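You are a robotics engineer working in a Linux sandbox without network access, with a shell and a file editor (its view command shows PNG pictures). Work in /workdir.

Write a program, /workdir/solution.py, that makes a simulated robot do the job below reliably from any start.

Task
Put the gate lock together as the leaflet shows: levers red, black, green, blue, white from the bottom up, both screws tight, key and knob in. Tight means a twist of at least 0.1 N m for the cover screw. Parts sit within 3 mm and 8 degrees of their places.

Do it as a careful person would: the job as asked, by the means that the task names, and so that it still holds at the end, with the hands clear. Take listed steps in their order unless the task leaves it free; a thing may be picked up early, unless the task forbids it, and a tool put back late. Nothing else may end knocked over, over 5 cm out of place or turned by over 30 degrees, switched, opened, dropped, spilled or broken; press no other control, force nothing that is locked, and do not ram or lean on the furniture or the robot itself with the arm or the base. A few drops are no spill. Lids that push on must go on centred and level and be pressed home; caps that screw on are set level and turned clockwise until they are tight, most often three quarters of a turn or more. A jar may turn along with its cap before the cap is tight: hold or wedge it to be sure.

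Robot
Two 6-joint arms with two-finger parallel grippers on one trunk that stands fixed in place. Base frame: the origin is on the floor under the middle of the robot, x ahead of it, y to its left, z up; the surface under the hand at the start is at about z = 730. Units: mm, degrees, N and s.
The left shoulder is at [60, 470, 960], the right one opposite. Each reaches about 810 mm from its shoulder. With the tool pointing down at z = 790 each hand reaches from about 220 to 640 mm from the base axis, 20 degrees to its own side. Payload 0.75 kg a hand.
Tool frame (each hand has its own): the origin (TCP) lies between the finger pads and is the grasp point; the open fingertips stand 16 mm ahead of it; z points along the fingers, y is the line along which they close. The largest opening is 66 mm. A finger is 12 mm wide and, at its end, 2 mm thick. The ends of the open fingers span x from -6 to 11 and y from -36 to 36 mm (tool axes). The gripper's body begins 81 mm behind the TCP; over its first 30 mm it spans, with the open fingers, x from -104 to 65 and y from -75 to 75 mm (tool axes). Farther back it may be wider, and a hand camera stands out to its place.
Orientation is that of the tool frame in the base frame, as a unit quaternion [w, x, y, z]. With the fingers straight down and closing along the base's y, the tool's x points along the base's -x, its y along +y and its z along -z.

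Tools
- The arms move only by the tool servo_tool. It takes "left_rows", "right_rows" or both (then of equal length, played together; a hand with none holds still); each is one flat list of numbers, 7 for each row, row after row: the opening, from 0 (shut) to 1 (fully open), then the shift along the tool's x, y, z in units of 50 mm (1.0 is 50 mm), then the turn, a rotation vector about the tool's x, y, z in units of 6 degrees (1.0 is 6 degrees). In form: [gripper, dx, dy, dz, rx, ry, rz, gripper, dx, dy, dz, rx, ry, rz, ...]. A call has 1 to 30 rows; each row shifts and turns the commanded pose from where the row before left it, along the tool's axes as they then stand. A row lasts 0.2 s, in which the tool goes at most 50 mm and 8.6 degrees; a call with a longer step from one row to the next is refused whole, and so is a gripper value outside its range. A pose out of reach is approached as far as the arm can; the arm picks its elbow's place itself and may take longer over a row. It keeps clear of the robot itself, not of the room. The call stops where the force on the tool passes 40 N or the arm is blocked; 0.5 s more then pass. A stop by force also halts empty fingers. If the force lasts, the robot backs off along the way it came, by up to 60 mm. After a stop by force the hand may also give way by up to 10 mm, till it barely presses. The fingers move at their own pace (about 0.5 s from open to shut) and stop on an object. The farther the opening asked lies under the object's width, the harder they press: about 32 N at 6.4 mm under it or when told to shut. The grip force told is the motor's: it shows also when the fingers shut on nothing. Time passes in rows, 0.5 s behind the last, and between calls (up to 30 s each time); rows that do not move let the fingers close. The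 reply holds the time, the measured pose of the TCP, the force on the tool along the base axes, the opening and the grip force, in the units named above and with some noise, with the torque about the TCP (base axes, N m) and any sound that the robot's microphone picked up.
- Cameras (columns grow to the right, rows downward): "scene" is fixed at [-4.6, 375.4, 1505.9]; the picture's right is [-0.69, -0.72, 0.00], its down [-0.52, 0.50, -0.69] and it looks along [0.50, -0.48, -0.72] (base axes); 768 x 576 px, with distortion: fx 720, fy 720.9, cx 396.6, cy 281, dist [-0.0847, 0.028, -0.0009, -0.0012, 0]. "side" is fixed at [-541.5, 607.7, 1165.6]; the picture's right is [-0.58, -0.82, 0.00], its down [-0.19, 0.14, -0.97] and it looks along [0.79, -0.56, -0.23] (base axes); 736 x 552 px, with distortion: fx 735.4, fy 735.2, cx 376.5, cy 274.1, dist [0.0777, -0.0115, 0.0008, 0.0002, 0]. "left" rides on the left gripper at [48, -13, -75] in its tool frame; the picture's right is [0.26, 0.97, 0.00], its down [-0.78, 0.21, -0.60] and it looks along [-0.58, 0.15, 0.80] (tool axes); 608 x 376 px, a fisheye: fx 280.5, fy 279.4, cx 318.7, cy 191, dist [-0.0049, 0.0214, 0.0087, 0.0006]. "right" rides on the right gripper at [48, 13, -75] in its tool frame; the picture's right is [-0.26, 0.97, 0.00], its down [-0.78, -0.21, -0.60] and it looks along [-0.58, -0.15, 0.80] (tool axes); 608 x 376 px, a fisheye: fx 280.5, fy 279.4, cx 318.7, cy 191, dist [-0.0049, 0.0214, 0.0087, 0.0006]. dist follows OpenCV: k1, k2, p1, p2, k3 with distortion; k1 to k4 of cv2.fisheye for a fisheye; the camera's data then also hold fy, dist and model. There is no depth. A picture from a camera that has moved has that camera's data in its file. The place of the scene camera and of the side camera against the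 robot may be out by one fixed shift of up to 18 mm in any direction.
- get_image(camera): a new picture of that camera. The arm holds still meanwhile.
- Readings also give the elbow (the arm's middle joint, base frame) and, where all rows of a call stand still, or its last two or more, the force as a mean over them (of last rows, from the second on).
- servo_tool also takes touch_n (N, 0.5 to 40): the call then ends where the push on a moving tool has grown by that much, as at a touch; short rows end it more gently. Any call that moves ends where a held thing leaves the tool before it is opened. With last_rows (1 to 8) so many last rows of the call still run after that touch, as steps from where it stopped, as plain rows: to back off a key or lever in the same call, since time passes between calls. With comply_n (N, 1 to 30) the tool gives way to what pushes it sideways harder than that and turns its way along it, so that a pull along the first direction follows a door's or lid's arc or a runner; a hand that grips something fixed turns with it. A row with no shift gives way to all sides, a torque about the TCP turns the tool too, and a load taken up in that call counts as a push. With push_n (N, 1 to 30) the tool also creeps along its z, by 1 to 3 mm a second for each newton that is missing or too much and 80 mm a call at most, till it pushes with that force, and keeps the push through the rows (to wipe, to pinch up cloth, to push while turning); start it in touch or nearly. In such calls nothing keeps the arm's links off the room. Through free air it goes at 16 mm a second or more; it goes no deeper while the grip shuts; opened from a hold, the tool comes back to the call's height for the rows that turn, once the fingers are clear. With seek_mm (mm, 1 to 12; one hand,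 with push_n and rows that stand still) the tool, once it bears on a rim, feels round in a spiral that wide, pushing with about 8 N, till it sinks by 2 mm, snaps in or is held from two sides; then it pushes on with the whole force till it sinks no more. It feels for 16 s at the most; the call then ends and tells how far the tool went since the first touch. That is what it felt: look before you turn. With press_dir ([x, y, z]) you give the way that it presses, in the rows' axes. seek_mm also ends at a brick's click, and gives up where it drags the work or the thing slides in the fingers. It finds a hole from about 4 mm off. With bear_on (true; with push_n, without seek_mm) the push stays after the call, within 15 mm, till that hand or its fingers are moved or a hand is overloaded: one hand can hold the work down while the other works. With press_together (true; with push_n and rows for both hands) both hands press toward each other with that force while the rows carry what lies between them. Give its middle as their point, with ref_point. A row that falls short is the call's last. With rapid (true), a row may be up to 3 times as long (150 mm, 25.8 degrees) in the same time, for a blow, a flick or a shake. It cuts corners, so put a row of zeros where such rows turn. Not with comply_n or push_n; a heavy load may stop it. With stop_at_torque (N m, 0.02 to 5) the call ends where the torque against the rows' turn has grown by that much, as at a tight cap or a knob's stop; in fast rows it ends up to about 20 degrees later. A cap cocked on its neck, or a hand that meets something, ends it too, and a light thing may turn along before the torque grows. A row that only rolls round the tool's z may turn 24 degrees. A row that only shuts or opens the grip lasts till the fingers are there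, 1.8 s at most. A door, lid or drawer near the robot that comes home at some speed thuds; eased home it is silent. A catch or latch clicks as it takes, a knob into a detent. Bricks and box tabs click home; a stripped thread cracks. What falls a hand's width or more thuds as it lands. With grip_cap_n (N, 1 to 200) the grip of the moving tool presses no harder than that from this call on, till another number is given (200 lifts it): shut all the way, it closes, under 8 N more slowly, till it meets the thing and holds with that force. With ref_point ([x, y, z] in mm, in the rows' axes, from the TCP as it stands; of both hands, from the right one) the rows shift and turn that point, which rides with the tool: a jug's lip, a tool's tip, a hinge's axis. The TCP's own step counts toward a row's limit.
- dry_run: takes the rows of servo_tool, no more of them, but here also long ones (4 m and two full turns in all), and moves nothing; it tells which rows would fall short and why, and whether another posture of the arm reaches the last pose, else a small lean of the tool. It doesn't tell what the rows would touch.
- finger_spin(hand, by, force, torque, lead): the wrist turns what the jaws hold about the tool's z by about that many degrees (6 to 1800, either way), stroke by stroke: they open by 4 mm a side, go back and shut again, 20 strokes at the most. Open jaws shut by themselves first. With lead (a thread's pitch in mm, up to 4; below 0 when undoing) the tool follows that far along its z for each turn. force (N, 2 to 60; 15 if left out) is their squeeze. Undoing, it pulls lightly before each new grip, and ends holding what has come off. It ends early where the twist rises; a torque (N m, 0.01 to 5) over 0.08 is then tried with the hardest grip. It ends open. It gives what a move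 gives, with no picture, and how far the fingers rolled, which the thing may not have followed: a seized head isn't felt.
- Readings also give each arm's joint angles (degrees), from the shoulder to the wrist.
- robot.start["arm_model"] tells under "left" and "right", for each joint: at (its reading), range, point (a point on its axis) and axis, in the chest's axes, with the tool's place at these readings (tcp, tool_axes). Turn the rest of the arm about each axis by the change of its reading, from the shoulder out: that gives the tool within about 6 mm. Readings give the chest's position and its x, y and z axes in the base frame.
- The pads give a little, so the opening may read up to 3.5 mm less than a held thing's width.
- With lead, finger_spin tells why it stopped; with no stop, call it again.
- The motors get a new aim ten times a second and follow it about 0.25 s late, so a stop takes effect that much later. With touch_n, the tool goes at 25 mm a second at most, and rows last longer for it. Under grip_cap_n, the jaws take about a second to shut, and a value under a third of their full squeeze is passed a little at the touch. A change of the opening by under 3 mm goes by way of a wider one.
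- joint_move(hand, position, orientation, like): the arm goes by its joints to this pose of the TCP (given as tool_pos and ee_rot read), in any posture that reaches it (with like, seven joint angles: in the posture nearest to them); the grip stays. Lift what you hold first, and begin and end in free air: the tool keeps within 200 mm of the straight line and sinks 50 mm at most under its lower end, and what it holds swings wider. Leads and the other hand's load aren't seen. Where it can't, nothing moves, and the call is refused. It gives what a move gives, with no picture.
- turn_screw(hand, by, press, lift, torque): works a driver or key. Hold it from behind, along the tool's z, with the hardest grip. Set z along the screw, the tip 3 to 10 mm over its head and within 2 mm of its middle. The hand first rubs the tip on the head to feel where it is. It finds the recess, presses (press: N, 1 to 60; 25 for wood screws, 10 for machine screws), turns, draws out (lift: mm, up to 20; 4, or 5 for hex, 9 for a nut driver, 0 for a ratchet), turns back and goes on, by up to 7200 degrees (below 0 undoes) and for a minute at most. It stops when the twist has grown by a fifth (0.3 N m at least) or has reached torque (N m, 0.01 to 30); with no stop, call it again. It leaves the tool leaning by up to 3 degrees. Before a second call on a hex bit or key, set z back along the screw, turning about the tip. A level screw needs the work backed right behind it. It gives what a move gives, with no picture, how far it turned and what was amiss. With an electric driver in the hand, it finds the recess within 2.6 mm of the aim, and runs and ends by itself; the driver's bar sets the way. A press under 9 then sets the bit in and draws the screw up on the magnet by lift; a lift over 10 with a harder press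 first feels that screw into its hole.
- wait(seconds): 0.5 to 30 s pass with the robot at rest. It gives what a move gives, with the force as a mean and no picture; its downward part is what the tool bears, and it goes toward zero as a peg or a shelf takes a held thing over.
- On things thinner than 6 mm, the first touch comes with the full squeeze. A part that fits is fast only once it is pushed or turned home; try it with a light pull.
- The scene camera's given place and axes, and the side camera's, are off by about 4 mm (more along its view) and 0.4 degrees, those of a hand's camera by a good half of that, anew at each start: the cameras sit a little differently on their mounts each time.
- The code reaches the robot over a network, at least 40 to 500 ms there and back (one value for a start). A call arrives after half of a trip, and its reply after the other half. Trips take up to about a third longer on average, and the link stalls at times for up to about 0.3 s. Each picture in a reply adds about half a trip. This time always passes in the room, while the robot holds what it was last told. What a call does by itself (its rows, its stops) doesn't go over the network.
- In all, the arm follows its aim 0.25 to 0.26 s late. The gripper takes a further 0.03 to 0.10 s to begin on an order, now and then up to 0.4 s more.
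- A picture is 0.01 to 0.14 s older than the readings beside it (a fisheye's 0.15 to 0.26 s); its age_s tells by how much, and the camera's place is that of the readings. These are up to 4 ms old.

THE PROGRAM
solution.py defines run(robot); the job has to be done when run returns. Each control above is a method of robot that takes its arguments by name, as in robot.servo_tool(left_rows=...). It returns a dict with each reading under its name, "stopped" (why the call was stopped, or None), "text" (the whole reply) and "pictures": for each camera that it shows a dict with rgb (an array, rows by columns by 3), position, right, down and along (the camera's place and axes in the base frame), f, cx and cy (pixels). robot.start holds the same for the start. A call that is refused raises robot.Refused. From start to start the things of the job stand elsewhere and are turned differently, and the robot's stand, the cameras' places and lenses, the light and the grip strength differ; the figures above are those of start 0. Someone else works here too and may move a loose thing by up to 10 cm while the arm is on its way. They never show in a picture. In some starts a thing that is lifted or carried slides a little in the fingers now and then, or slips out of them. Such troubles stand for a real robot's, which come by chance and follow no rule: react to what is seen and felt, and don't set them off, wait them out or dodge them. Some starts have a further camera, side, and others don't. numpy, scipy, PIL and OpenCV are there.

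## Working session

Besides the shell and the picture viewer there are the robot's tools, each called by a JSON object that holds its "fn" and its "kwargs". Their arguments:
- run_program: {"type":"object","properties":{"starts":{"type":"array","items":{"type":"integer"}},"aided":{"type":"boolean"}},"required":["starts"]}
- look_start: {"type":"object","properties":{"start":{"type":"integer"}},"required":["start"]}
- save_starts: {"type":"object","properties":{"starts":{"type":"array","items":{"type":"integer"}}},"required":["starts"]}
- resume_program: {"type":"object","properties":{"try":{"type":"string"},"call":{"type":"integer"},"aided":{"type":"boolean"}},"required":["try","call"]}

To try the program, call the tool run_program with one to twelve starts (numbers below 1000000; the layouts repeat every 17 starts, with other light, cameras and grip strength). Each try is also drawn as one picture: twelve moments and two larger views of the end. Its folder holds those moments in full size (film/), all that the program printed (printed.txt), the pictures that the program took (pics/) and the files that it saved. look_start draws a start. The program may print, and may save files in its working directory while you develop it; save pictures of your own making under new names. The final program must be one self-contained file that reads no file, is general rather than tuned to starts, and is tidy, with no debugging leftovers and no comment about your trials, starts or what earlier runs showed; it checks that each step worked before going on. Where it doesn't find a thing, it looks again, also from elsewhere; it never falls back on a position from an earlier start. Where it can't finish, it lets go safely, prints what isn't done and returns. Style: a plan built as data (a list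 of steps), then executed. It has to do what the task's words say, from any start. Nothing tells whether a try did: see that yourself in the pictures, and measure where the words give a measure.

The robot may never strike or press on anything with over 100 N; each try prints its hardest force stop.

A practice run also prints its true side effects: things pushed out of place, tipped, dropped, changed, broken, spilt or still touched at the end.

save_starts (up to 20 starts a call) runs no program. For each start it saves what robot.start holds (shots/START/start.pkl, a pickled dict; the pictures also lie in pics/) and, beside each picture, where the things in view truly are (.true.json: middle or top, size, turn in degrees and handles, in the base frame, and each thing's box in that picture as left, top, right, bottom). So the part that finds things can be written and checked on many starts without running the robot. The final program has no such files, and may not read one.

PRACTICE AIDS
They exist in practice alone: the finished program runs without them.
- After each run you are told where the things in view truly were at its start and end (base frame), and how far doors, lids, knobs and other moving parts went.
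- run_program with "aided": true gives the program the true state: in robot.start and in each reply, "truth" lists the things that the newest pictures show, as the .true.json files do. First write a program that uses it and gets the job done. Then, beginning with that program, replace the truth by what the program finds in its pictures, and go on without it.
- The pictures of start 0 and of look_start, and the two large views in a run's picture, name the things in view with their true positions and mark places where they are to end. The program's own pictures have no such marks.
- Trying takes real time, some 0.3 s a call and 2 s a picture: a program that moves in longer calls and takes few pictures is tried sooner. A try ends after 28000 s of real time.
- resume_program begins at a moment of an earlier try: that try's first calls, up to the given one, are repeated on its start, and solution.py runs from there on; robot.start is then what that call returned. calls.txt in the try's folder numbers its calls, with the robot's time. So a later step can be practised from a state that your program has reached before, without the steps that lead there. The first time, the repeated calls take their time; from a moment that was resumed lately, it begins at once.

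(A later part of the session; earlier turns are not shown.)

```bash
cd /workdir; cat src/70_scene.py src/25_models.py
```

```text
# ---------------------------------------------------------------- the scene

FOUND = 0.3     # the least share of its edges that must show for a thing to count as found from afar
SEEN = 0.42     # the same from close by
SURE = 0.65     # the same where it isn't quite where it was expected


class Scene:
    """Where everything is, as far as the pictures have shown."""

    def __init__(self, arms):
        self.arms = arms
        self.calibration = Calibration(arms)
        self.things = {thing.name: thing for thing in lock_parts()}
        self.clutter = None

    def solids(self, *but):
        return [(thing.shape, thing.pose) for thing in self.things.values()
                if thing.pose is not None and thing not in but]

    def obstacles(self, *but):
        """The robot's trunk, the clutter, and all but some things and what they carry."""
        left_out = [other for other in self.things.values() for thing in but if thing and thing.carries(other)]
        return self.solids(*left_out) + [(shape, frame()) for shape in (TRUNK, self.clutter) if shape]

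    @staticmethod
    def clearance(points, solids, least):
        """The distance of the points from the solids, where it is less than the least so far."""
        for shape, pose in solids:
            local = apply(inv(pose), points)
            near = local[np.linalg.norm(local - shape.middle, axis=1) < shape.radius + max(least, 0) + 12]
            if len(near):
                least = min(least, shape.distance(near).min())
        return least

    def guess(self, thing, picture, slack):
        """A thing may be off by slack about its middle, and by what the calibration leaves open."""
        pose = thing.pose if thing.landmark is None else level(thing.pose, thing.landmark.pose[2, 3])
        pivot = frame(pose[:3, :3] if pose[2, 2] > 0.9 else None, apply(pose, thing.shape.middle))
        sigma = np.hypot(self.calibration.doubt(picture, pivot), slack)
        return Guess(thing.shape, pose, pivot, sigma, self.solids(thing))

    def best_views(self, thing, pictures):
        """The pictures that show a fair part of a thing, each with the length of its edges."""
        solids = self.solids(thing)
        views = [(picture.outline(thing.shape, thing.pose, solids + picture.fingers())[3].sum(), picture)
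                 for picture in pictures]
        most = max(length for length, _ in views)
        return sorted((view for view in views if view[0] > 0.2 * most), key=lambda view: -view[0])

    def candidates(self, thing, pictures, wanted):
        """Distinct poses worth a closer look: in its stand, and where the colours agree and there is room."""
        top, chosen = TABLE + thing.shape.corners[:, 2].max(), []
        solids = [(shape, pose) for shape, pose in self.solids() if pose[2, 3] < top]
        for agreement, pose in TopView(pictures, self.solids()).proposals(thing):
            if len(chosen) == 10 or chosen and agreement < 0.75 * chosen[0][0]:
                break
            near = [other for _, other in chosen if thing.distance(pose, other) < thing.shape.radius]
            if (len(near) < 4 and not any(thing.alike(pose, other) for other in near) and wanted(pose)
                    and not thing.ruled_out(pose) and self.clearance(apply(pose, thing.shape.corners), solids, 0) > -4):
                chosen.append((agreement, pose))
        if thing.stand and thing.stand.pose is not None:
            chosen += [(1, thing.stand.pose @ turn("z", degrees) @ KEY_IN_BLOCK) for degrees in thing.stand.turns]
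        return chosen

    def falls(self, thing, pictures):
        """Poses worth a closer look for a thing that may have fallen where it was lost."""
        solids, chosen = self.solids(), []
        for agreement, pose in Tumble(thing, pictures, solids, self.clutter).proposals():
            if len(chosen) < 6 and sum(thing.alike(pose, other) for _, other in chosen) < 2 and not thing.ruled_out(pose):
                guess = Guess(thing.shape, pose, pose @ shift(*thing.centre), (2, 2, 2, 3, 3, 3), solids)
                chosen.append((agreement, guess.search(pictures).pose))
        return chosen

    def best_of(self, thing, candidates, pictures, slack):
        """The candidate that its colours and edges bear out best: the share of its edges that show, and its pose."""
        tried = []
        for agreement, pose in candidates:
            thing.put(pose)
            views = self.best_views(thing, pictures)[:3]
            support = sum(self.guess(thing, picture, slack).search([picture], keep=2).support for _, picture in views)
            tried.append((support / (40 + sum(length for length, _ in views)), agreement, pose))
        thing.put(None)
        return max(tried, key=lambda entry: entry[0] * entry[1], default=(0, 0, None))[::2]

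    def find(self, thing, pictures, wanted=lambda pose: True, fallen=False):
        """Look for a lost thing where it may stand and, if it may have fallen, where it may lie."""
        slack = np.hypot((2.5, 2.5, 0.3, 0.3, 0.3, yaw_step(thing.shape) / 3), thing.wobble)
        score, pose = self.best_of(thing, self.candidates(thing, pictures, wanted), pictures, slack)
        if fallen and score < 0.75:
            other_score, other_pose = self.best_of(thing, self.falls(thing, pictures), pictures, slack)
            if other_score > max(score + 0.03, 0.45 * thing.plainness):
                score, pose, thing.wobble = other_score, other_pose, np.maximum(thing.wobble, (0, 0, 2, 2, 2, 0))
        if score > FOUND:
            thing.put(pose)
            self.settle(thing, pictures, slack)
            if thing.home is None or thing.distance(thing.home, thing.pose) > 50:
                thing.home = thing.pose
        return score > FOUND

    def find_all(self, pictures):
        """The large things go first, to calibrate the arms; then everything is looked for in the sharper views."""
        for least in (60, 0):
            for thing in self.things.values():
                thing.lose()
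            for thing in self.things.values():
                if thing.shape.radius > least:
                    self.find(thing, pictures, lambda pose: abs(pose[2, 3] - TABLE - thing.rests[0][2, 3]) < 1)
        self.clutter = Clutter(pictures, self.solids())

    def settle(self, thing, pictures, slack):
        """Fit a found thing in all pictures; a large one that lies level also calibrates the arms."""
        views, rest = [picture for _, picture in self.best_views(thing, pictures)], thing.pose
        steady = rest[2, 2] > 0.9 and not np.any(thing.wobble)
        if not steady or thing.shape.radius < 30:
            thing.put(self.guess(thing, views[0], slack).search(views[:5]).pose)
            thing.landmark = Landmark(level(thing.pose, rest[2, 3])) if steady else None
            return
        thing.landmark = Landmark(rest)
        for picture in views:
            fit = self.guess(thing, picture, slack).search([picture])
            if fit.score > 0.5 and fit.support > 100:
                self.calibration.add(picture, thing.landmark, fit)
                self.calibration.solve(1)
                thing.put(thing.landmark.pose)
                for other in pictures:
                    other.update()
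        for other in self.things.values():
            if other.landmark is not None and other.holder is None:
                other.put(other.landmark.pose)

    def see(self, thing, picture, slack=(2, 2, 0.6, 0.3, 0.3, 2), support=40):
        """Take a resting thing's pose from a picture, and improve the calibration with it."""
        fit = self.guess(thing, picture, slack).search_twice(picture, (6, 6, 0, 0, 0, 5))
        jumped = thing.distance(fit.pose, thing.pose) > 6
        if fit.score < thing.plainness * (SURE if jumped else SEEN) or fit.support < support:
            return False
        seen = inv(picture.tool) @ fit.pose
        if thing.landmark is not None and fit.score > SEEN + 0.08:
            if thing.distance(fit.pose, thing.landmark.pose) > 3:
                thing.landmark = Landmark(level(fit.pose, thing.landmark.pose[2, 3]))
            self.calibration.add(picture, thing.landmark, fit)
            self.calibration.solve(1)
            picture.update()
        thing.put(picture.tool @ seen, thing.holder)
        return True

    def see_held(self, thing, picture):
        """Find how a part lies between the fingers; it may have slid or swung."""
        arm = picture.arm
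        sway = np.repeat([1, np.clip(40 / thing.shape.radius, 1, 2.5)], 3)
        for swing in (0, 20, -20, 40, -40, 60, -60):
            pivot = picture.tool @ FINGERTIP @ turn("y", swing)
            fit = Guess(thing.shape, pivot @ inv(FINGERTIP) @ arm.as_gripped, pivot, sway * (1, 0.4, 1, 1, 2, 1),
                        self.solids(thing)).search_twice(picture, (4, 0.3, 4, 2, 10, 2))
            if fit.score > thing.plainness * (SURE - 0.1 if swing else SEEN):
                break
        else:
            return False
        if np.abs(untwist(inv(picture.tool @ arm.as_gripped) @ fit.pose)).max() > 3:
            arm.as_gripped = inv(picture.tool) @ fit.pose
        thing.put(fit.pose, arm)
        return True

    def see_offered(self, thing, picture):
        """Find a thing that the other hand holds."""
        giver, pivot = thing.holder, thing.pose @ shift(*thing.centre)
        fit = Guess(thing.shape, thing.pose, pivot, (2.5, 2.5, 2.5, 0.3, 1.5, 1.5), finger_shadows(giver.pose, giver.width)
                    ).search_twice(picture, (7, 7, 7, 0, 3, 3))
        if fit.score < thing.plainness * SEEN:
            return False
        thing.put(fit.pose, giver)
        return True

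    def see_tip(self, driver, screw, own, side):
        """How far the screwdriver's tip lies from a screw's head, by a picture along it and one from the side."""
        axis, tip, top, rows = driver.pose[:3, 0], apply(driver.pose, DRIVER_TIP), screw.pose @ shift(*SCREW_HEAD), []
        for picture, slack in ((own, 1), (side, 3)):
            sight = unit(tip - picture.eye)
            across = unit(np.cross(axis, sight))
            pose = frame(np.array([axis, across, np.cross(axis, across)]).T, tip)
            shank = Guess(SHANK, pose, pose, (1.5, 1.5 + slack, 0.5, 0.1, 0.1, 0.3 * slack)).search([picture])
            head = Guess(DOME, top, top, (slack, slack, slack, 1, 1, 0.1),
                         [(DRIVER, shank.pose @ inv(pose) @ driver.pose)]).search([picture])
            if min(shank.score, head.score) < FOUND:
                return None
            miss = (shank.pose - head.pose)[:3, 3]
            rows += [(*normal, normal @ miss) for normal in (across, np.cross(sight, across))]
        rows = np.delete(rows, 1, 0)
        return np.linalg.solve(rows[:, :3], rows[:, 3])

    def see_seated(self, thing, picture, seat):
        """Find how a part lies on its holder, which has just been fitted in this picture."""
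        pose = thing.holder.pose @ seat
        fit = Guess(thing.shape, pose, pose @ shift(*thing.shape.middle), (2.5, 1, 0.3, 0.3, 0.3, 2),
                    self.solids(thing)).search_twice(picture, (3, 3, 4, 5, 5, 6), 0.12)
        if fit.score < thing.plainness * SEEN or fit.support < 25:
            return False
        thing.put(fit.pose, thing.holder)
        if thing.nearly_round:
            self.see_turn(thing, picture)
        return True

    def see_turn(self, thing, picture, within=180):
        """Find how a nearly round part is turned about its own axis."""
        within = min(within, 180 // len(thing.turns))
        poses = [thing.pose @ turn("z", degrees) for degrees in sorted(range(-within, within, 9), key=abs)]
        fits = [Guess(thing.shape.square_parts, pose, pose @ shift(*thing.centre), (0.3, 0.3, 0.3, 0.7, 0.7, 6),
                      self.solids(thing)).refine([picture], reaches=(3, 2, 2)) for pose in poses]
        fits[0].support += 2
        thing.put(max(fits, key=lambda fit: fit.support - 0.2 * fit.length).pose, thing.holder)
        if thing.holder is picture.arm:
            picture.arm.as_gripped = thing.local


# The origin of each model lies in its bottom face. The case's x points to the end with the gaps.

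CASE = Shape([
    (box(-85, 85, -60, -56, 0, 29), "dark"), (box(-85, 85, 56, 60, 0, 29), "dark"),
    (box(-85, -81, -56, 56, 0, 29), "dark"), (box(-81, 85, -56, 56, 0, 4), "dark"),
    (box(81, 85, -56, -16, 4, 29), "dark"), (box(81, 85, 12, 35, 4, 29), "dark"),
    (box(81, 85, 54.6, 56, 4, 29), "dark"),
    (rod(-68, 43, 7.6, 4, 29), "dark"), (rod(-68, 43, 2.6, 12, 29, 12), "pit"),
    (rod(66, -43, 7.6, 4, 29), "dark"), (rod(66, -43, 2.6, 12, 29, 12), "pit"),
    (lathe([(3.9, 4), (3.9, 35), (2.7, 37)], -40, -2), "dark"), (rod(2, -36, 1.9, 4, 27, 12), "dark"),
    (lathe([(3, 4), (3, 34.5), (1.8, 36.5)], 66, 23, 12), "dark"),
    (rod(-18, 32, 13.6, 4, 8.2, 24), "dark"), (rod(-18, 32, 10.4, 4, 8.2, 24), "pit"),
    (box(-48, -44.7, 24.4, 55.5, 4, 14), "dark"), (box(10.5, 30, 41.7, 44.8, 4, 14), "dark")], 2.5)

BOLT = Shape([
    (box(22.2, 77.4, -12.5, 12.5, 0, 24.1), "steel"), (box(-78, 22.2, -11.6, 11.6, 0, 3.3), "steel"),
    (box(-74.4, -47.4, -5, 5, 0, 3.3), "hole"), (box(-20.6, -15.6, -2.8, 2.8, 3.3, 23.5), "steel")])

LATCH = Shape([
    (prism([(30.4, 0), (72, 0), (72, 4), (57.6, 23.9), (30.4, 23.9)], -8.75, 8.75)[..., [0, 2, 1]], "steel"),
    (box(-72.2, 30.4, 2, 9.2, 0, 11.2), "steel"), (box(-72.2, -64.3, -21.4, 2, 0, 17), "steel")])

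RING = Shape([(rod(0, 0, 9.2, 0, 8.6, 20), "brass"), (rod(0, 0, 2.75, 0, 8.6, 12), "hole")], 1.0)

FOLLOWER = Shape([
    (rod(0, 0, 10.2, 0, 24.2, 24), "brass"), (box(-4.3, 4.3, -4.3, 4.3, 0, 24.2), "hole"),
    (box(-16.05, -8.4, -10.95, 10.95, 5.75, 16.45), "brass")], 1.2)

KEYHOLE = np.r_[np.roll(circle(2, -36.3, 6.1, 12), 2, 0)[:-1], [(-1.1, -54.5), (5.1, -54.5)]]
COVER = Shape([
    (box(-85, 85, -60, 60, 0, 2.6), "dark"), (lathe([(16, 2.6), (16, 9.3), (13.1, 12.7)], -18, 32, 24), "brass"),
    (rod(-18, 32, 6.05, 0, 12.7), "hole"), (prism(KEYHOLE, 0, 2.6), "hole"),
    (rod(-68, 43, 3.4, 0, 2.6, 12), "hole"), (rod(66, -43, 3.4, 0, 2.6, 12), "hole"),
    (rod(-40, -2, 4.55, 0, 2.6, 12), "hole"), (rod(66, 23, 3.7, 0, 2.6, 12), "hole")])

SCREW = Shape([
    (lathe([(1.9, 0), (2.75, 1), (2.75, 20)], sides=12), "steel"),
    (lathe([(5.4, 20), (5.4, 22), (5.05, 23), (4.3, 23.7), (3, 24)]), "steel")], 0.8)
SCREW_HEAD = np.array([0, 0, 24.0])
DOME = Shape([(lathe([(4.8, -2.3), (4.1, -0.8), (2.6, 0)]), "steel")], 0.8)      # what shines of a screw's head

KEY = Shape([
    (rod(0, 68, 17.85, -2.9, 2.9, 24)[..., [2, 0, 1]], "steel"),
    (rod(0, 68, 13.2, -2.9, 2.9, 24)[..., [2, 0, 1]], "hole"),
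    (rod(0, 0, 4.7, 0, 52.3), "steel"), (box(-1.75, 1.75, -16.2, -4.1, 0.8, 15), "steel")], 1.5)

KNOB = Shape([
    (box(-3.7, 3.7, -3.7, 3.7, -0.6, 31), "steel"), (rod(0, 0, 10.8, 31, 37, 20), "brass"), (rod(0, 0, 8, 37, 44), "brass"),
    (lathe([(11, 44), (17, 47), (20.9, 51), (23, 57), (22.2, 62), (19, 68), (10, 71.5), (2, 72.5)], sides=24), "brass")],
    1.5)

DRIVER = Shape([(lathe(profile, sides=sides)[..., [2, 0, 1]], kind) for profile, sides, kind in (
    ([(5.5, -102.5), (11.8, -99.5), (15.7, -94), (16, -86)], 20, "plastic"),
    ([(16, -86), (15.9, -55), (15.1, -40), (12.5, -25.4)], 20, "dark"),
    ([(12.5, -25.4), (12.2, -12), (12.9, -6), (10, -2), (6, 0)], 20, "plastic"),
    ([(2.6, 0), (2.6, 97), (1.3, 103)], 12, "shank"))], 2.5)
# The outline of the shank's end, to be turned toward the camera; its origin is the tip.
SHANK = Shape([(prism([(-55, -2.6), (-6, -2.6), (0, -1.3), (0, 1.3), (-6, 2.6), (-55, 2.6)], -0.02, 0), "shank")], 1.5)
SHANK.lengths = SHANK.lengths * (SHANK.points[:, 0] > -54) * (SHANK.points[:, 2] == 0)
DRIVER_TIP = np.array([103.0, 0, 0])
DRIVER_REST = shift(z=12) @ turn("y", 4.6)

TRUNK = Shape([(box(-100, 183, -650, 650, 600, 836), "dark")], 200)
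KEY_BLOCK = Shape([(box(-100, 100, -27, 27, 0, 30), "wood")], 3)
KEY_IN_BLOCK = shift(-50, 0, 6)


def lever(colour, belly, gate):
    """The origin lies in the pivot hole; the belly and the gate in the window differ by colour."""
    low, high = gate - 3.6, gate + 3.6
    body = [(-11, -15), (22.3, -15), (34.1, -15 - belly), (50.1, -15 - belly), (61.5, -15), (66, -15), (66, 15),
            (-11, 15)]
    window = [(30.1, -11.6), (38, -11.6), (38, low), (48.1, low), (48.1, -11.6), (56, -11.6), (56, 5.7),
              (48.1, 5.7), (48.1, high), (38, high), (38, 5.7), (30.1, 5.7)]
    top = 3.6
    return Shape([(prism(body, 0, top), "brass"), (rod(0, 0, 4.6, 0, top), "hole"), (prism(window, 0, top), "hole"),
                  (box(8.1, 25.9, -15, 15, top, top + 0.05), colour)], 1.5)


def finger_pieces(side, grow=0.0):
    """One finger, its tip on the tool's middle plane: a wedge, a knuckle and a base."""
    g = grow
    wedge = np.array([[(22.8 + g, 7.3 - g, -57), (23.3 + g, 32.8 + g, -57), (-21.6 - g, 32.8 + g, -57),
                       (-27.6 - g, 7.3 - g, -57)],
                      [(8.8 + g, -g, 16 + g), (8.8 + g, 1.5 + g, 16 + g), (-1.2 - g, 1.5 + g, 16 + g),
                       (-1.2 - g, -g, 16 + g)]])
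    knuckle = rod(18.8, -49.9, 8.8 + g, 7.3 - g, 25.7 + g, 20)[..., [0, 2, 1]]
    window = np.array([[(2.5, 1.75 + y, -1.6), (11, 6.1 + y, -45), (-13.3, 6.1 + y, -45)] for y in (0.01, -0.01)])
    pieces = [(wedge, "dark"), (knuckle, "dark"), (box(-22, 23, 7, 34, -90, -57), "dark"), (window, "line")]
    return [(rings * (1, side, 1), kind) for rings, kind in pieces]


FINGERS = {side: Shape(finger_pieces(side), 1.5) for side in (-1, 1)}
FINGER_SHADOWS = {side: Shape(finger_pieces(side, 1.0)[:3], 50) for side in (-1, 1)}


def finger_shadows(tool, width):
    return [(FINGER_SHADOWS[side], tool @ shift(y=side * width / 2)) for side in (-1, 1)]


def finger_pair(width):
    """The edges of both fingers that stand out well in the hand's own picture."""
    shape = Shape([(rings + (0, side * width / 2, 0), kind) for side in (-1, 1) for rings, kind in finger_pieces(side)],
                  1.5)
    x, z = shape.points[:, 0], shape.points[:, 2]
    shape.lengths = shape.lengths * ((z > -36) | ((z > -50) & (x < -15)) | ((z > -57) & (x > 24)))
    return shape
```

```bash
cd /workdir; cat src/65_finding.py; cat dev/dry.py
```

```text
# ---------------------------------------------------------------- finding things by their colours

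CELL = 2
MAP_CORNER, MAP_SIZE = np.array([160, -720]), np.array([304, 592])


def colours(picture):
    """Logarithms of the brightness, and of red and blue against green."""
    red, green, blue = cv2.split(np.log(cv2.GaussianBlur(picture.rgb.astype(np.float32), (0, 0), 0.6) + 4))
    return cv2.merge([green, red - green, blue - green])


def table_colour(pictures):
    """The commonest colour in the middle of the table."""
    points = np.array(list(itertools.product(range(260, 640, 10), range(-520, 330, 10), [TABLE])))
    found = []
    for picture in pictures:
        pixels = picture.project(points)
        pixels = pixels[picture.inside(pixels) & ~picture.hidden(points, picture.fingers())].astype(int)
        found.append(colours(picture)[pixels[:, 1], pixels[:, 0]])
    return np.median(np.concatenate(found), 0)


def materials(picture):
    """How much each pixel looks like each material, from 0 to 255."""
    light, red, blue = cv2.split(colours(picture) - picture.arm.table_colour)
    grey = rescale(blue, 0.06, 0.13) * rescale(blue, 0.5, 0.38) * rescale(red, -0.4, -0.3) * rescale(red, 0.3, 0.15)
    glare = rescale(picture.rgb.min(2).astype(np.float32), 190, 230)
    maps = {
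        "anything": np.ones_like(light),
        "table": rescale(np.hypot(red, blue), 0.09, 0.05),
        "wood": rescale(np.hypot(red - 0.08, blue + 0.09), 0.09, 0.05),
        "ground": rescale(np.hypot(red - 0.03, (blue + 0.03) / 1.2), 0.14, 0.09) * (1 - glare),
        "dark": grey * rescale(light, 0.5, 0.1),
        "steel": np.maximum(grey * rescale(light, -1.3, -0.8), glare),
        "brass": np.maximum(rescale(blue, -0.15, -0.27) * rescale(red, 0.4, 0.3), 0.7 * glare),
        "red": rescale(red, 0.2, 0.35),
        "plastic": rescale(red, 0.2, 0.35),
        "shank": rescale(light, 0, -0.3),
        "green": rescale(red, -0.28, -0.42) * rescale(blue, 0.2, 0.05),
        "blue": rescale(blue, 0.33, 0.45),
        "white": np.maximum(grey, glare) * rescale(light, 0.1, 0.3),
        "black": grey * rescale(light, 0.2, 0)}
    return {name: (255 * value).astype(np.uint8) for name, value in maps.items()}


def clear_pixels(picture, solids):
    """The pixels that show neither the lens's rim nor one of the solids."""
    height, width = picture.rgb.shape[:2]
    clear = picture.inside(np.mgrid[:width, :height].T).astype(np.uint8, order="C")
    for shape, pose in solids:
        for rings, _ in shape.pieces:
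            corners = rings.reshape(-1, 3)
            points = apply(pose, (corners[:, None] + corners[::len(corners) // 8 + 1]).reshape(-1, 3) / 2)
            points = np.r_[points, apply(pose, corners)]
            points = points[unit(points - picture.eye) @ picture.pose[:3, 2] > 0.1]
            if len(points):
                cv2.fillConvexPoly(clear, cv2.convexHull(picture.project(points).round().astype(np.int32)), 0)
    return cv2.erode(clear, np.ones((5, 5)))


def probes(thing, rest):
    """For each material, points on top of a resting thing; and points around it, where the ground should show."""
    half, middle = int(thing.shape.radius) + 12, apply(rest, thing.shape.middle) * (1, 1, 0)
    pieces = sorted(((points - middle, kind) for points, kind in thing.pieces(rest)),
                    key=lambda piece: piece[0][:, 2].max())
    top = np.zeros((2 * half, 2 * half), np.uint8)
    for number, (points, _) in enumerate(pieces, 1):
        cv2.fillConvexPoly(top, cv2.convexHull((points[:, 1::-1] + half).round().astype(np.int32)), number)
    heights = np.array([0] + [points[:, 2].max() - 0.15 * np.ptp(points[:, 2]) for points, _ in pieces])[top]
    ground = "table" if pieces[0][1] == "wood" else "ground"
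    kinds = np.array([ground] + [kind for _, kind in pieces])[top]
    heights[top == 0] = np.median(heights[top > 0])
    near = cv2.distanceTransform((top == 0).astype(np.uint8), cv2.DIST_L2, 3) < 8
    random, groups = np.random.default_rng(0), {}
    for kind in sorted(set(kinds.flat) - {"hole", "pit"}):
        margin = 7 if kind == ground else 3
        cells = np.argwhere(cv2.erode((kinds == kind).astype(np.uint8), np.ones((margin, margin))) * near)
        cells = random.permutation(cells)[:36]
        if len(cells):
            groups[kind] = np.c_[cells - half, heights[tuple(cells.T)]]
    return groups, middle


class TopView:
    """Pictures laid together as seen from above, on planes at any height; the solids are left out."""

    def __init__(self, pictures, solids):
        self.views, self.sums = [], {}
        for picture in pictures:
            picture.materials = picture.materials or materials(picture)
            self.views.append((picture, clear_pixels(picture, solids + picture.fingers())))

    def sum(self, material, height):
        if (material, height) not in self.sums:
            cells = np.mgrid[:MAP_SIZE[0]:8, :MAP_SIZE[1]:8].transpose(1, 2, 0) + 3.5
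            points = np.insert(MAP_CORNER + CELL * cells, 2, TABLE + height, axis=2)
            total, size = 0, tuple(MAP_SIZE[::-1])
            for picture, clear in self.views:
                steepness = np.maximum(-unit(points - picture.eye)[..., 2], 0).astype(np.float32)
                total = total + (sample(picture.materials[material] * clear, cv2.resize(picture.project(points), size))
                                 * cv2.resize(steepness**4 / 255, size))
            self.sums[material, height] = total
        return self.sums[material, height]

    def share(self, material, height, unseen=0.0):
        return (self.sum(material, height) + 0.03 * unseen) / (self.sum("anything", height) + 0.03)

    def match(self, thing, rest, yaws):
        """For each yaw, a map of how well the colours agree with the thing's middle lying in each cell."""
        groups, middle = probes(thing, rest)
        pad, (rows, columns) = int(1.5 * thing.shape.radius + 18) // CELL + 1, MAP_SIZE
        layer = functools.cache(lambda kind, height: np.pad(self.share(kind, height, 0.3), pad))
        for yaw in yaws:
            agreement = 1
            for kind, points in groups.items():
                total = np.zeros(MAP_SIZE, np.float32)
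                for i, j, height in np.round(apply(turn("z", yaw), points) / (CELL, CELL, 4)).astype(int):
                    total += layer(kind, 4 * height)[pad + i:pad + i + rows, pad + j:pad + j + columns]
                agreement = agreement * total / len(points)
            yield turn("z", yaw) @ shift(*-middle) @ rest, agreement ** (1 / len(groups))

    def proposals(self, thing):
        """Poses where the colours agree with a thing, each with its agreement, the best first."""
        found, step = [], yaw_step(thing.shape)
        for rest in thing.rests:
            span = 360 / len(thing.turns) if rest[2, 2] > 0.9 else 360
            for pose, agreement in self.match(thing, rest, np.arange(0, span, step)):
                peaks = np.argwhere((agreement > 0.35) & (agreement == cv2.dilate(agreement, np.ones((9, 9)))))
                found += [(agreement[i, j], shift(*MAP_CORNER + (CELL * i, CELL * j), TABLE) @ pose) for i, j in peaks]
        return sorted(found, key=lambda proposal: -proposal[0])


def yaw_step(shape):
    return np.clip(600 / shape.radius, 5, 15)


def footprints(solids):
    cells = np.zeros(MAP_SIZE, np.uint8)
    for shape, pose in solids:
        corners = np.round((apply(pose, shape.corners)[:, :2] - MAP_CORNER) / CELL).astype(np.int32)
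        cv2.fillConvexPoly(cells, cv2.convexHull(corners[:, ::-1].copy()), 1)
    return cells > 0


def gaps(taken):
    """A map of the distance to the nearest taken cell."""
    return CELL * (cv2.distanceTransform((~taken).astype(np.uint8), cv2.DIST_L2, 3).clip(0, 500) - 0.5)


def look_up(cells, points):
    i, j = (np.clip((points[..., k] - MAP_CORNER[k]) / CELL + 0.5, 0, MAP_SIZE[k] - 1).astype(int) for k in (0, 1))
    return cells[i, j]


class Clutter:
    """Where the table is bare, and what else stands on it: low wooden stands, and higher things such as tools."""
    middle, radius = np.zeros(3), math.inf

    def __init__(self, pictures, solids):
        view = TopView(pictures, solids)
        bare = cv2.medianBlur(np.minimum(view.share("table", 0), view.share("table", 12)), 3) > 0.5
        other = (view.sum("anything", 12) > 0.05) & ~bare & (gaps(footprints(solids)) > 8)
        wooden = cv2.medianBlur(view.share("ground", 12), 5) > 0.5
        _, regions = cv2.connectedComponents(cv2.morphologyEx(other.astype(np.uint8), cv2.MORPH_OPEN, np.ones((2, 2))))
        beyond = np.isin(regions, np.r_[0, regions[0], regions[-1], regions[:, 0], regions[:, -1]])
        self.gaps = {height: gaps(~beyond & cells) for height, cells in ((14, wooden), (32, ~wooden))}
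        standing = footprints([(shape, pose) for shape, pose in solids if abs(pose[2, 3] - TABLE) < 2])
        self.bare = bare | (gaps(standing) < 12) & ~other

    def distance(self, points):
        return np.min([np.maximum(look_up(cells, points), points[:, 2] - TABLE - height)
                       for height, cells in self.gaps.items()], 0)


def height_map(solids, clutter):
    """How high everything stands over the table."""
    heights = np.where(clutter.gaps[14] < 0, 14, 0).astype(np.float32)
    pieces = [apply(pose, rings.reshape(-1, 3)) for shape, pose in solids for rings, kind in shape.pieces
              if kind not in ("hole", "pit")]
    for points in sorted(pieces, key=lambda points: points[:, 2].max()):
        cells = np.round((points[:, :2] - MAP_CORNER) / CELL).astype(np.int32)
        cv2.fillConvexPoly(heights, cv2.convexHull(cells[:, ::-1].copy()), points[:, 2].max() - TABLE)
    return heights


class Tumble:
    """Finds a thing that may have fallen: lets it topple in many ways, and keeps those that fit the pictures.

    Poses are arrays of rotations and of places of the centre of mass.
    """

    def __init__(self, thing, pictures, solids, clutter):
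        self.thing, self.heights, self.random = thing, height_map(solids, clutter), np.random.default_rng(0)
        self.last_seen, shape, self.views = apply(thing.lost_at, thing.centre), thing.shape, []
        self.index = self.random.permutation(len(shape.points))[:140]
        self.edges = shape.points[self.index] - thing.centre
        corners = shape.corners[ConvexHull(shape.corners).vertices]
        self.feet = np.r_[self.edges[:70], self.random.permutation(corners)[:30] - thing.centre]
        self.insides = {}
        for points, kind in thing.pieces(shift(*np.negative(thing.centre))):
            if kind not in ("hole", "pit"):
                some = self.random.permutation(0.6 * points + 0.4 * points.mean(0))[:8]
                self.insides[kind] = np.r_[self.insides.get(kind, some[:0]), some]
        view = TopView(pictures, solids)
        self.changed = np.argwhere((view.share("ground", 4, 1) < 0.6) & clutter.bare) * CELL + MAP_CORNER
        for picture, beside in view.views:
            clear = clear_pixels(picture, picture.fingers() + [solid for solid in solids if solid[0].radius < 25])
            unexplained = np.ones_like(clear)
            for solid in solids:
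                for pixel in picture.outline(*solid, [])[1]:
                    cv2.circle(unexplained, tuple(pixel.round().astype(int)), 3, 0, -1)
            self.views.append((picture, clear, clear * unexplained, clear * (0.7 + 0.3 * beside)))

    def nearness(self, places):
        return 1 / (1 + (np.linalg.norm(places[:, :2] - self.last_seen[:2], axis=1) / 200) ** 2)

    def topple(self, rotations, places, steps):
        """Tip each pose over its first point of contact by so many degrees, step by step, and set it down."""
        for degrees in (*steps, 0):
            feet = self.feet @ rotations.transpose(0, 2, 1)
            needed = look_up(self.heights, feet + places[:, None]) - feet[..., 2]
            contact = feet[np.arange(len(feet)), needed.argmax(1)]
            rotations = Rotation.from_rotvec(unit(np.cross(contact, UP)) * math.radians(degrees)).as_matrix() @ rotations
        return rotations, np.c_[places[:, :2], TABLE + needed.max(1)]

    def shake(self, rotations, places, spread):
        """Thirty poses around each; those on flat ground come to rest again."""
        noise = self.random.normal(size=(len(places) * 30, 6)) * spread * (np.arange(len(places) * 30) % 30 > 0)[:, None]
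        spins = Rotation.from_rotvec(noise[:, 3:] / self.thing.shape.radius * 1.5).as_matrix()
        rotations, places = spins @ rotations.repeat(30, 0), places.repeat(30, 0) + noise[:, :3] * (1, 1, 0.6)
        flat = np.ptp(look_up(self.heights, self.feet @ rotations.transpose(0, 2, 1) + places[:, None]), axis=1) < 1
        if flat.any():
            rotations[flat], places[flat] = self.topple(rotations[flat], places[flat], (5, 4, 3, 2, 1, 0.5))
        return rotations, places

    def rate(self, rotations, places, level):
        """How well each pose's edges show, and how well its colours do."""
        def spots(points):
            return picture.project(points @ rotations.transpose(0, 2, 1) + places[:, None])

        def cells(pixels):
            return tuple(np.clip(pixels[..., k] + 0.5, 0, clear.shape[1 - k] - 1).astype(int) for k in (1, 0))

        shape, index = self.thing.shape, self.index
        support, length, colours_seen = 0, 10, {kind: np.array([[0.0], [1.0]]) for kind in self.insides}
        for picture, clear, unexplained, telling in self.views:
            sight = unit(np.einsum("nji,nj->ni", rotations, picture.eye - places))
            a, b = (sight @ normals[index].T for normals in shape.sides)
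            pixels = spots(self.edges)
            along = spots(self.edges + shape.tangents[index]) - pixels
            direction = np.round(np.arctan2(-along[..., 0], along[..., 1]) * 12 / np.pi).astype(int) % 12
            at = cells(pixels)
            seen = unexplained[at] * np.where(shape.sharp[index], (a > 0) | (b > 0), a * b < 0)
            support += (picture.edge_response(level)[(direction, *at)] * seen).sum(1) / 255
            length += seen.sum(1)
            for kind, points in self.insides.items():
                at = cells(spots(points))
                colours_seen[kind] = colours_seen[kind] + [(picture.materials[kind][at] * telling[at]).sum(1) / 255,
                                                           clear[at].sum(1)]
        return support / length, np.mean([right / seen for right, seen in colours_seen.values()], 0)

    def best(self, rotations, places, level, groups):
        """The best pose that isn't upside down in each of so many groups, the best of all first."""
        rates = np.concatenate([np.prod(self.rate(rotations[k:k + 1000], places[k:k + 1000], level), 0)
                                for k in range(0, len(places), 1000)])
        rates = (rates * self.nearness(places) * (rotations[:, 2, 2] > -0.5)).reshape(groups, -1)
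        chosen = (np.arange(groups) * rates.shape[1] + rates.argmax(1))[np.argsort(-rates.max(1))]
        return rotations[chosen], places[chosen]

    def throw(self, count):
        """Resting poses around where it was last seen or where the table has changed; half are turned as it was."""
        spin = self.random.normal(size=(count, 3)) * self.random.choice((1, 3), (count, 1)) * np.radians((8, 8, 15))
        rotations = Rotation.from_rotvec(spin).as_matrix() @ self.thing.lost_at[:3, :3]
        rotations[::2] = Rotation.from_quat(self.random.normal(size=(count // 2, 4))).as_matrix()
        places = self.last_seen + self.random.normal(size=(count, 3)) * self.random.choice((15, 35, 60), (count, 1))
        if len(self.changed):
            chances = self.nearness(self.changed) ** 6
            places[:count // 3, :2] = self.random.choice(self.changed, count // 3, p=chances / chances.sum())
        return self.topple(rotations, places, (20, 16, 12, 9, 7, 5, 4, 3, 2, 1.5, 1))

    def proposals(self):
        """Poses, each with the agreement of its colours, the best first."""
        rotations, places = map(np.concatenate, zip(*(self.throw(2000) for _ in range(20))))
        rotations, places = self.best(rotations, places, 0, 4000)
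        for count, level, spread in ((300, 0, 4), (200, 0, 3), (120, 0, 2), (80, 1, 2), (50, 1, 1.2), (30, 1, 0.8)):
            shaken = self.shake(rotations[:count], places[:count], spread * min(1, self.thing.shape.radius / 35))
            rotations, places = self.best(*shaken, level, count)
        return [(agreement, frame(rotation, place) @ shift(*np.negative(self.thing.centre)))
                for agreement, rotation, place in zip(self.rate(rotations, places, 1)[1], rotations, places)]
'''kinematic dry run of the plan on surveyed scenes'''
from util import *
import sys,lock,traceback
def install(sc):
    for a in sc.arms:
        a.lag=Lag(a.hand); a.robot=None; a.held=None; a.as_gripped=None; a.opening=66; a.twist=0; a.guess_aim()
    old=sc.things; sc.things={t.name:t for t in lock_parts()}
    for n,t in sc.things.items(): t.local,t.home,t.landmark=old[n].local,old[n].local,old[n].landmark
N={'calls':0,'rows':0,'looks':0}; OUT=[]
def play(s,rows,**o):
    N['calls']+=1; N['rows']+=len(rows); q=s.aim.copy()
    for _ in range(3): q=s.aim-s.lag.predict(q,s.direction)
    s.q=q; s.width=max(s.opening,s.held_width if s.held else 0); s.twist=0.15
Arm.play=play
def body(a,q):
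    f=joint_frames(a.hand,q); return np.r_[apply(a.true_pose(q),np.r_[hand_points(a.width)[:156:5],hand_points(a.width)[156:]]),np.linspace(f[2][:3,3],f[4][:3,3],6)]
_follow=Arm.follow
def follow(s,path,*a,**k):
    qs=[s.q]+list(path); m=min(min((q-JOINT_LOW).min(),(JOINT_HIGH-q).min()) for q in path)
    if m<0: OUT.append(f'LIM{m:.0f}')
    solids=SC.solids(*[t for t in SC.things.values() if s.held and s.held.carries(t)]); worst=9
    for p,q in zip(qs,qs[1:]):
        for x in np.linspace(p,q,2+int(np.abs(p-q).max()/4))[1:]:
            worst=min(worst,SC.clearance(apply(s.true_pose(x),hand_points(s.opening or s.width)),solids,9))
    o=next(a for a in SC.arms if a is not s); op=body(o,o.q); gap=999
    for p,q in zip(qs,qs[1:]):
        for x in np.linspace(p,q,2+int(np.abs(p-q).max()/5))[1:]:
            gap=min(gap,np.linalg.norm(body(s,x)[:,None]-op,axis=2).min())
    if gap<45: OUT.append(f'GAP{gap:.0f}')
    if worst<-1.5 and s.opening>0: OUT.append(f'HIT{worst:.0f}')
    return _follow(s,path,*a,**k)
Arm.follow=follow
def look(s): N['looks']+=1
Arm.look=look
Scene.see=Scene.see_held=lambda s,*a:True
Scene.see_turn=lambda s,*a:None; Scene.see_seated=lambda s,*a:True
lock.grips=lambda a,w:True
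def loc(s,n):
    t=s.scene.things[n]
    if t.pose is None: raise Setback('lost '+n)
    return t
Hands.locate=loc
_pick=Hands.pick
def pick(s,t,m):
    OUT.append(f'{"" if t.name==PART else t.name[:4]+"@"}{m.arm.hand[0]}{angle(m.grasp.pose[:3,2],-UP):.0f}{"*" if m.grasp.width!=t.grasps[0].width else ""}/{m.cost:.0f}'); _pick(s,t,m)
Hands.pick=pick
_drag=Hands.drag
def drag(s,a,step): OUT.append(f'drag{np.linalg.norm(step):.0f}'); _drag(s,a,step)
Hands.drag=drag
_st=Planner.stance
def over(a,h,t):
    r=_st(a,h,t); OUT.append(f'{r[0].hand[0]}{angle(r[1][:3,2],-UP):.0f}@{reach(r[0].hand,h):.0f}'); return r
Planner.stance=staticmethod(over)
_sv=Planner.side_view
def sv(s,a,p):
    r=_sv(s,a,p); OUT.append(f'view{np.linalg.norm(apply(r[0],a.mount[:3,3])-apply(p.pose,SCREW_HEAD)):.0f}l{angle(r[0][:3,2],-UP):.0f}'); return r
Planner.side_view=sv
_ho=Hands.hand_over
def ho(s,*a):
    n=len(OUT); _ho(s,*a); del OUT[n:]
Hands.hand_over=ho
Scene.see_offered=lambda s,*a:True
Scene.see_tip=lambda s,d,sc,*p:apply(d.pose,DRIVER_TIP)-apply(sc.pose,SCREW_HEAD)
Tighten.stroke=lambda s,h,a:OUT.append(f'q{a.q[5]:.0f}') or True
lock.dbg=lambda *a:None
if __name__=='__main__':
  for s in map(int,sys.argv[1].split(',')):
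    SC,P,G=pickle.load(open(f'sc{s}.pkl','rb')); install(SC); t=time.process_time()
    H=Hands.__new__(Hands); H.scene=SC; H.arms={a.hand:a for a in SC.arms}; H.planner=Planner(SC); H.driver_home=None; line=[]
    for k in N: N[k]=0
    for st in PLAN[1:]+[Withdraw()]:
        if len(sys.argv)>2 and PLAN.index(st) in range(1,10) if st in PLAN else 0:
            SC.things[st.part].put(SC.things[st.base].pose@st.seat,SC.things[st.base]); continue
        PART=getattr(st,'part',''); OUT.clear()
        try: st.run(H)
        except Setback as e:
            OUT.append(f'FAIL({e})')
            for a in SC.arms:
                if a.held: a.held.put(a.held.pose); a.hold(None)
            if isinstance(st,Insert): SC.things[st.part].put(SC.things[st.base].pose@st.seat,SC.things[st.base])
        line.append((PART[:3] if isinstance(st,Insert) else type(st).__name__[:2])+':'+'>'.join(dict.fromkeys(OUT)))
    print(s,' '.join(line),N,round(time.process_time()-t),flush=True)
```

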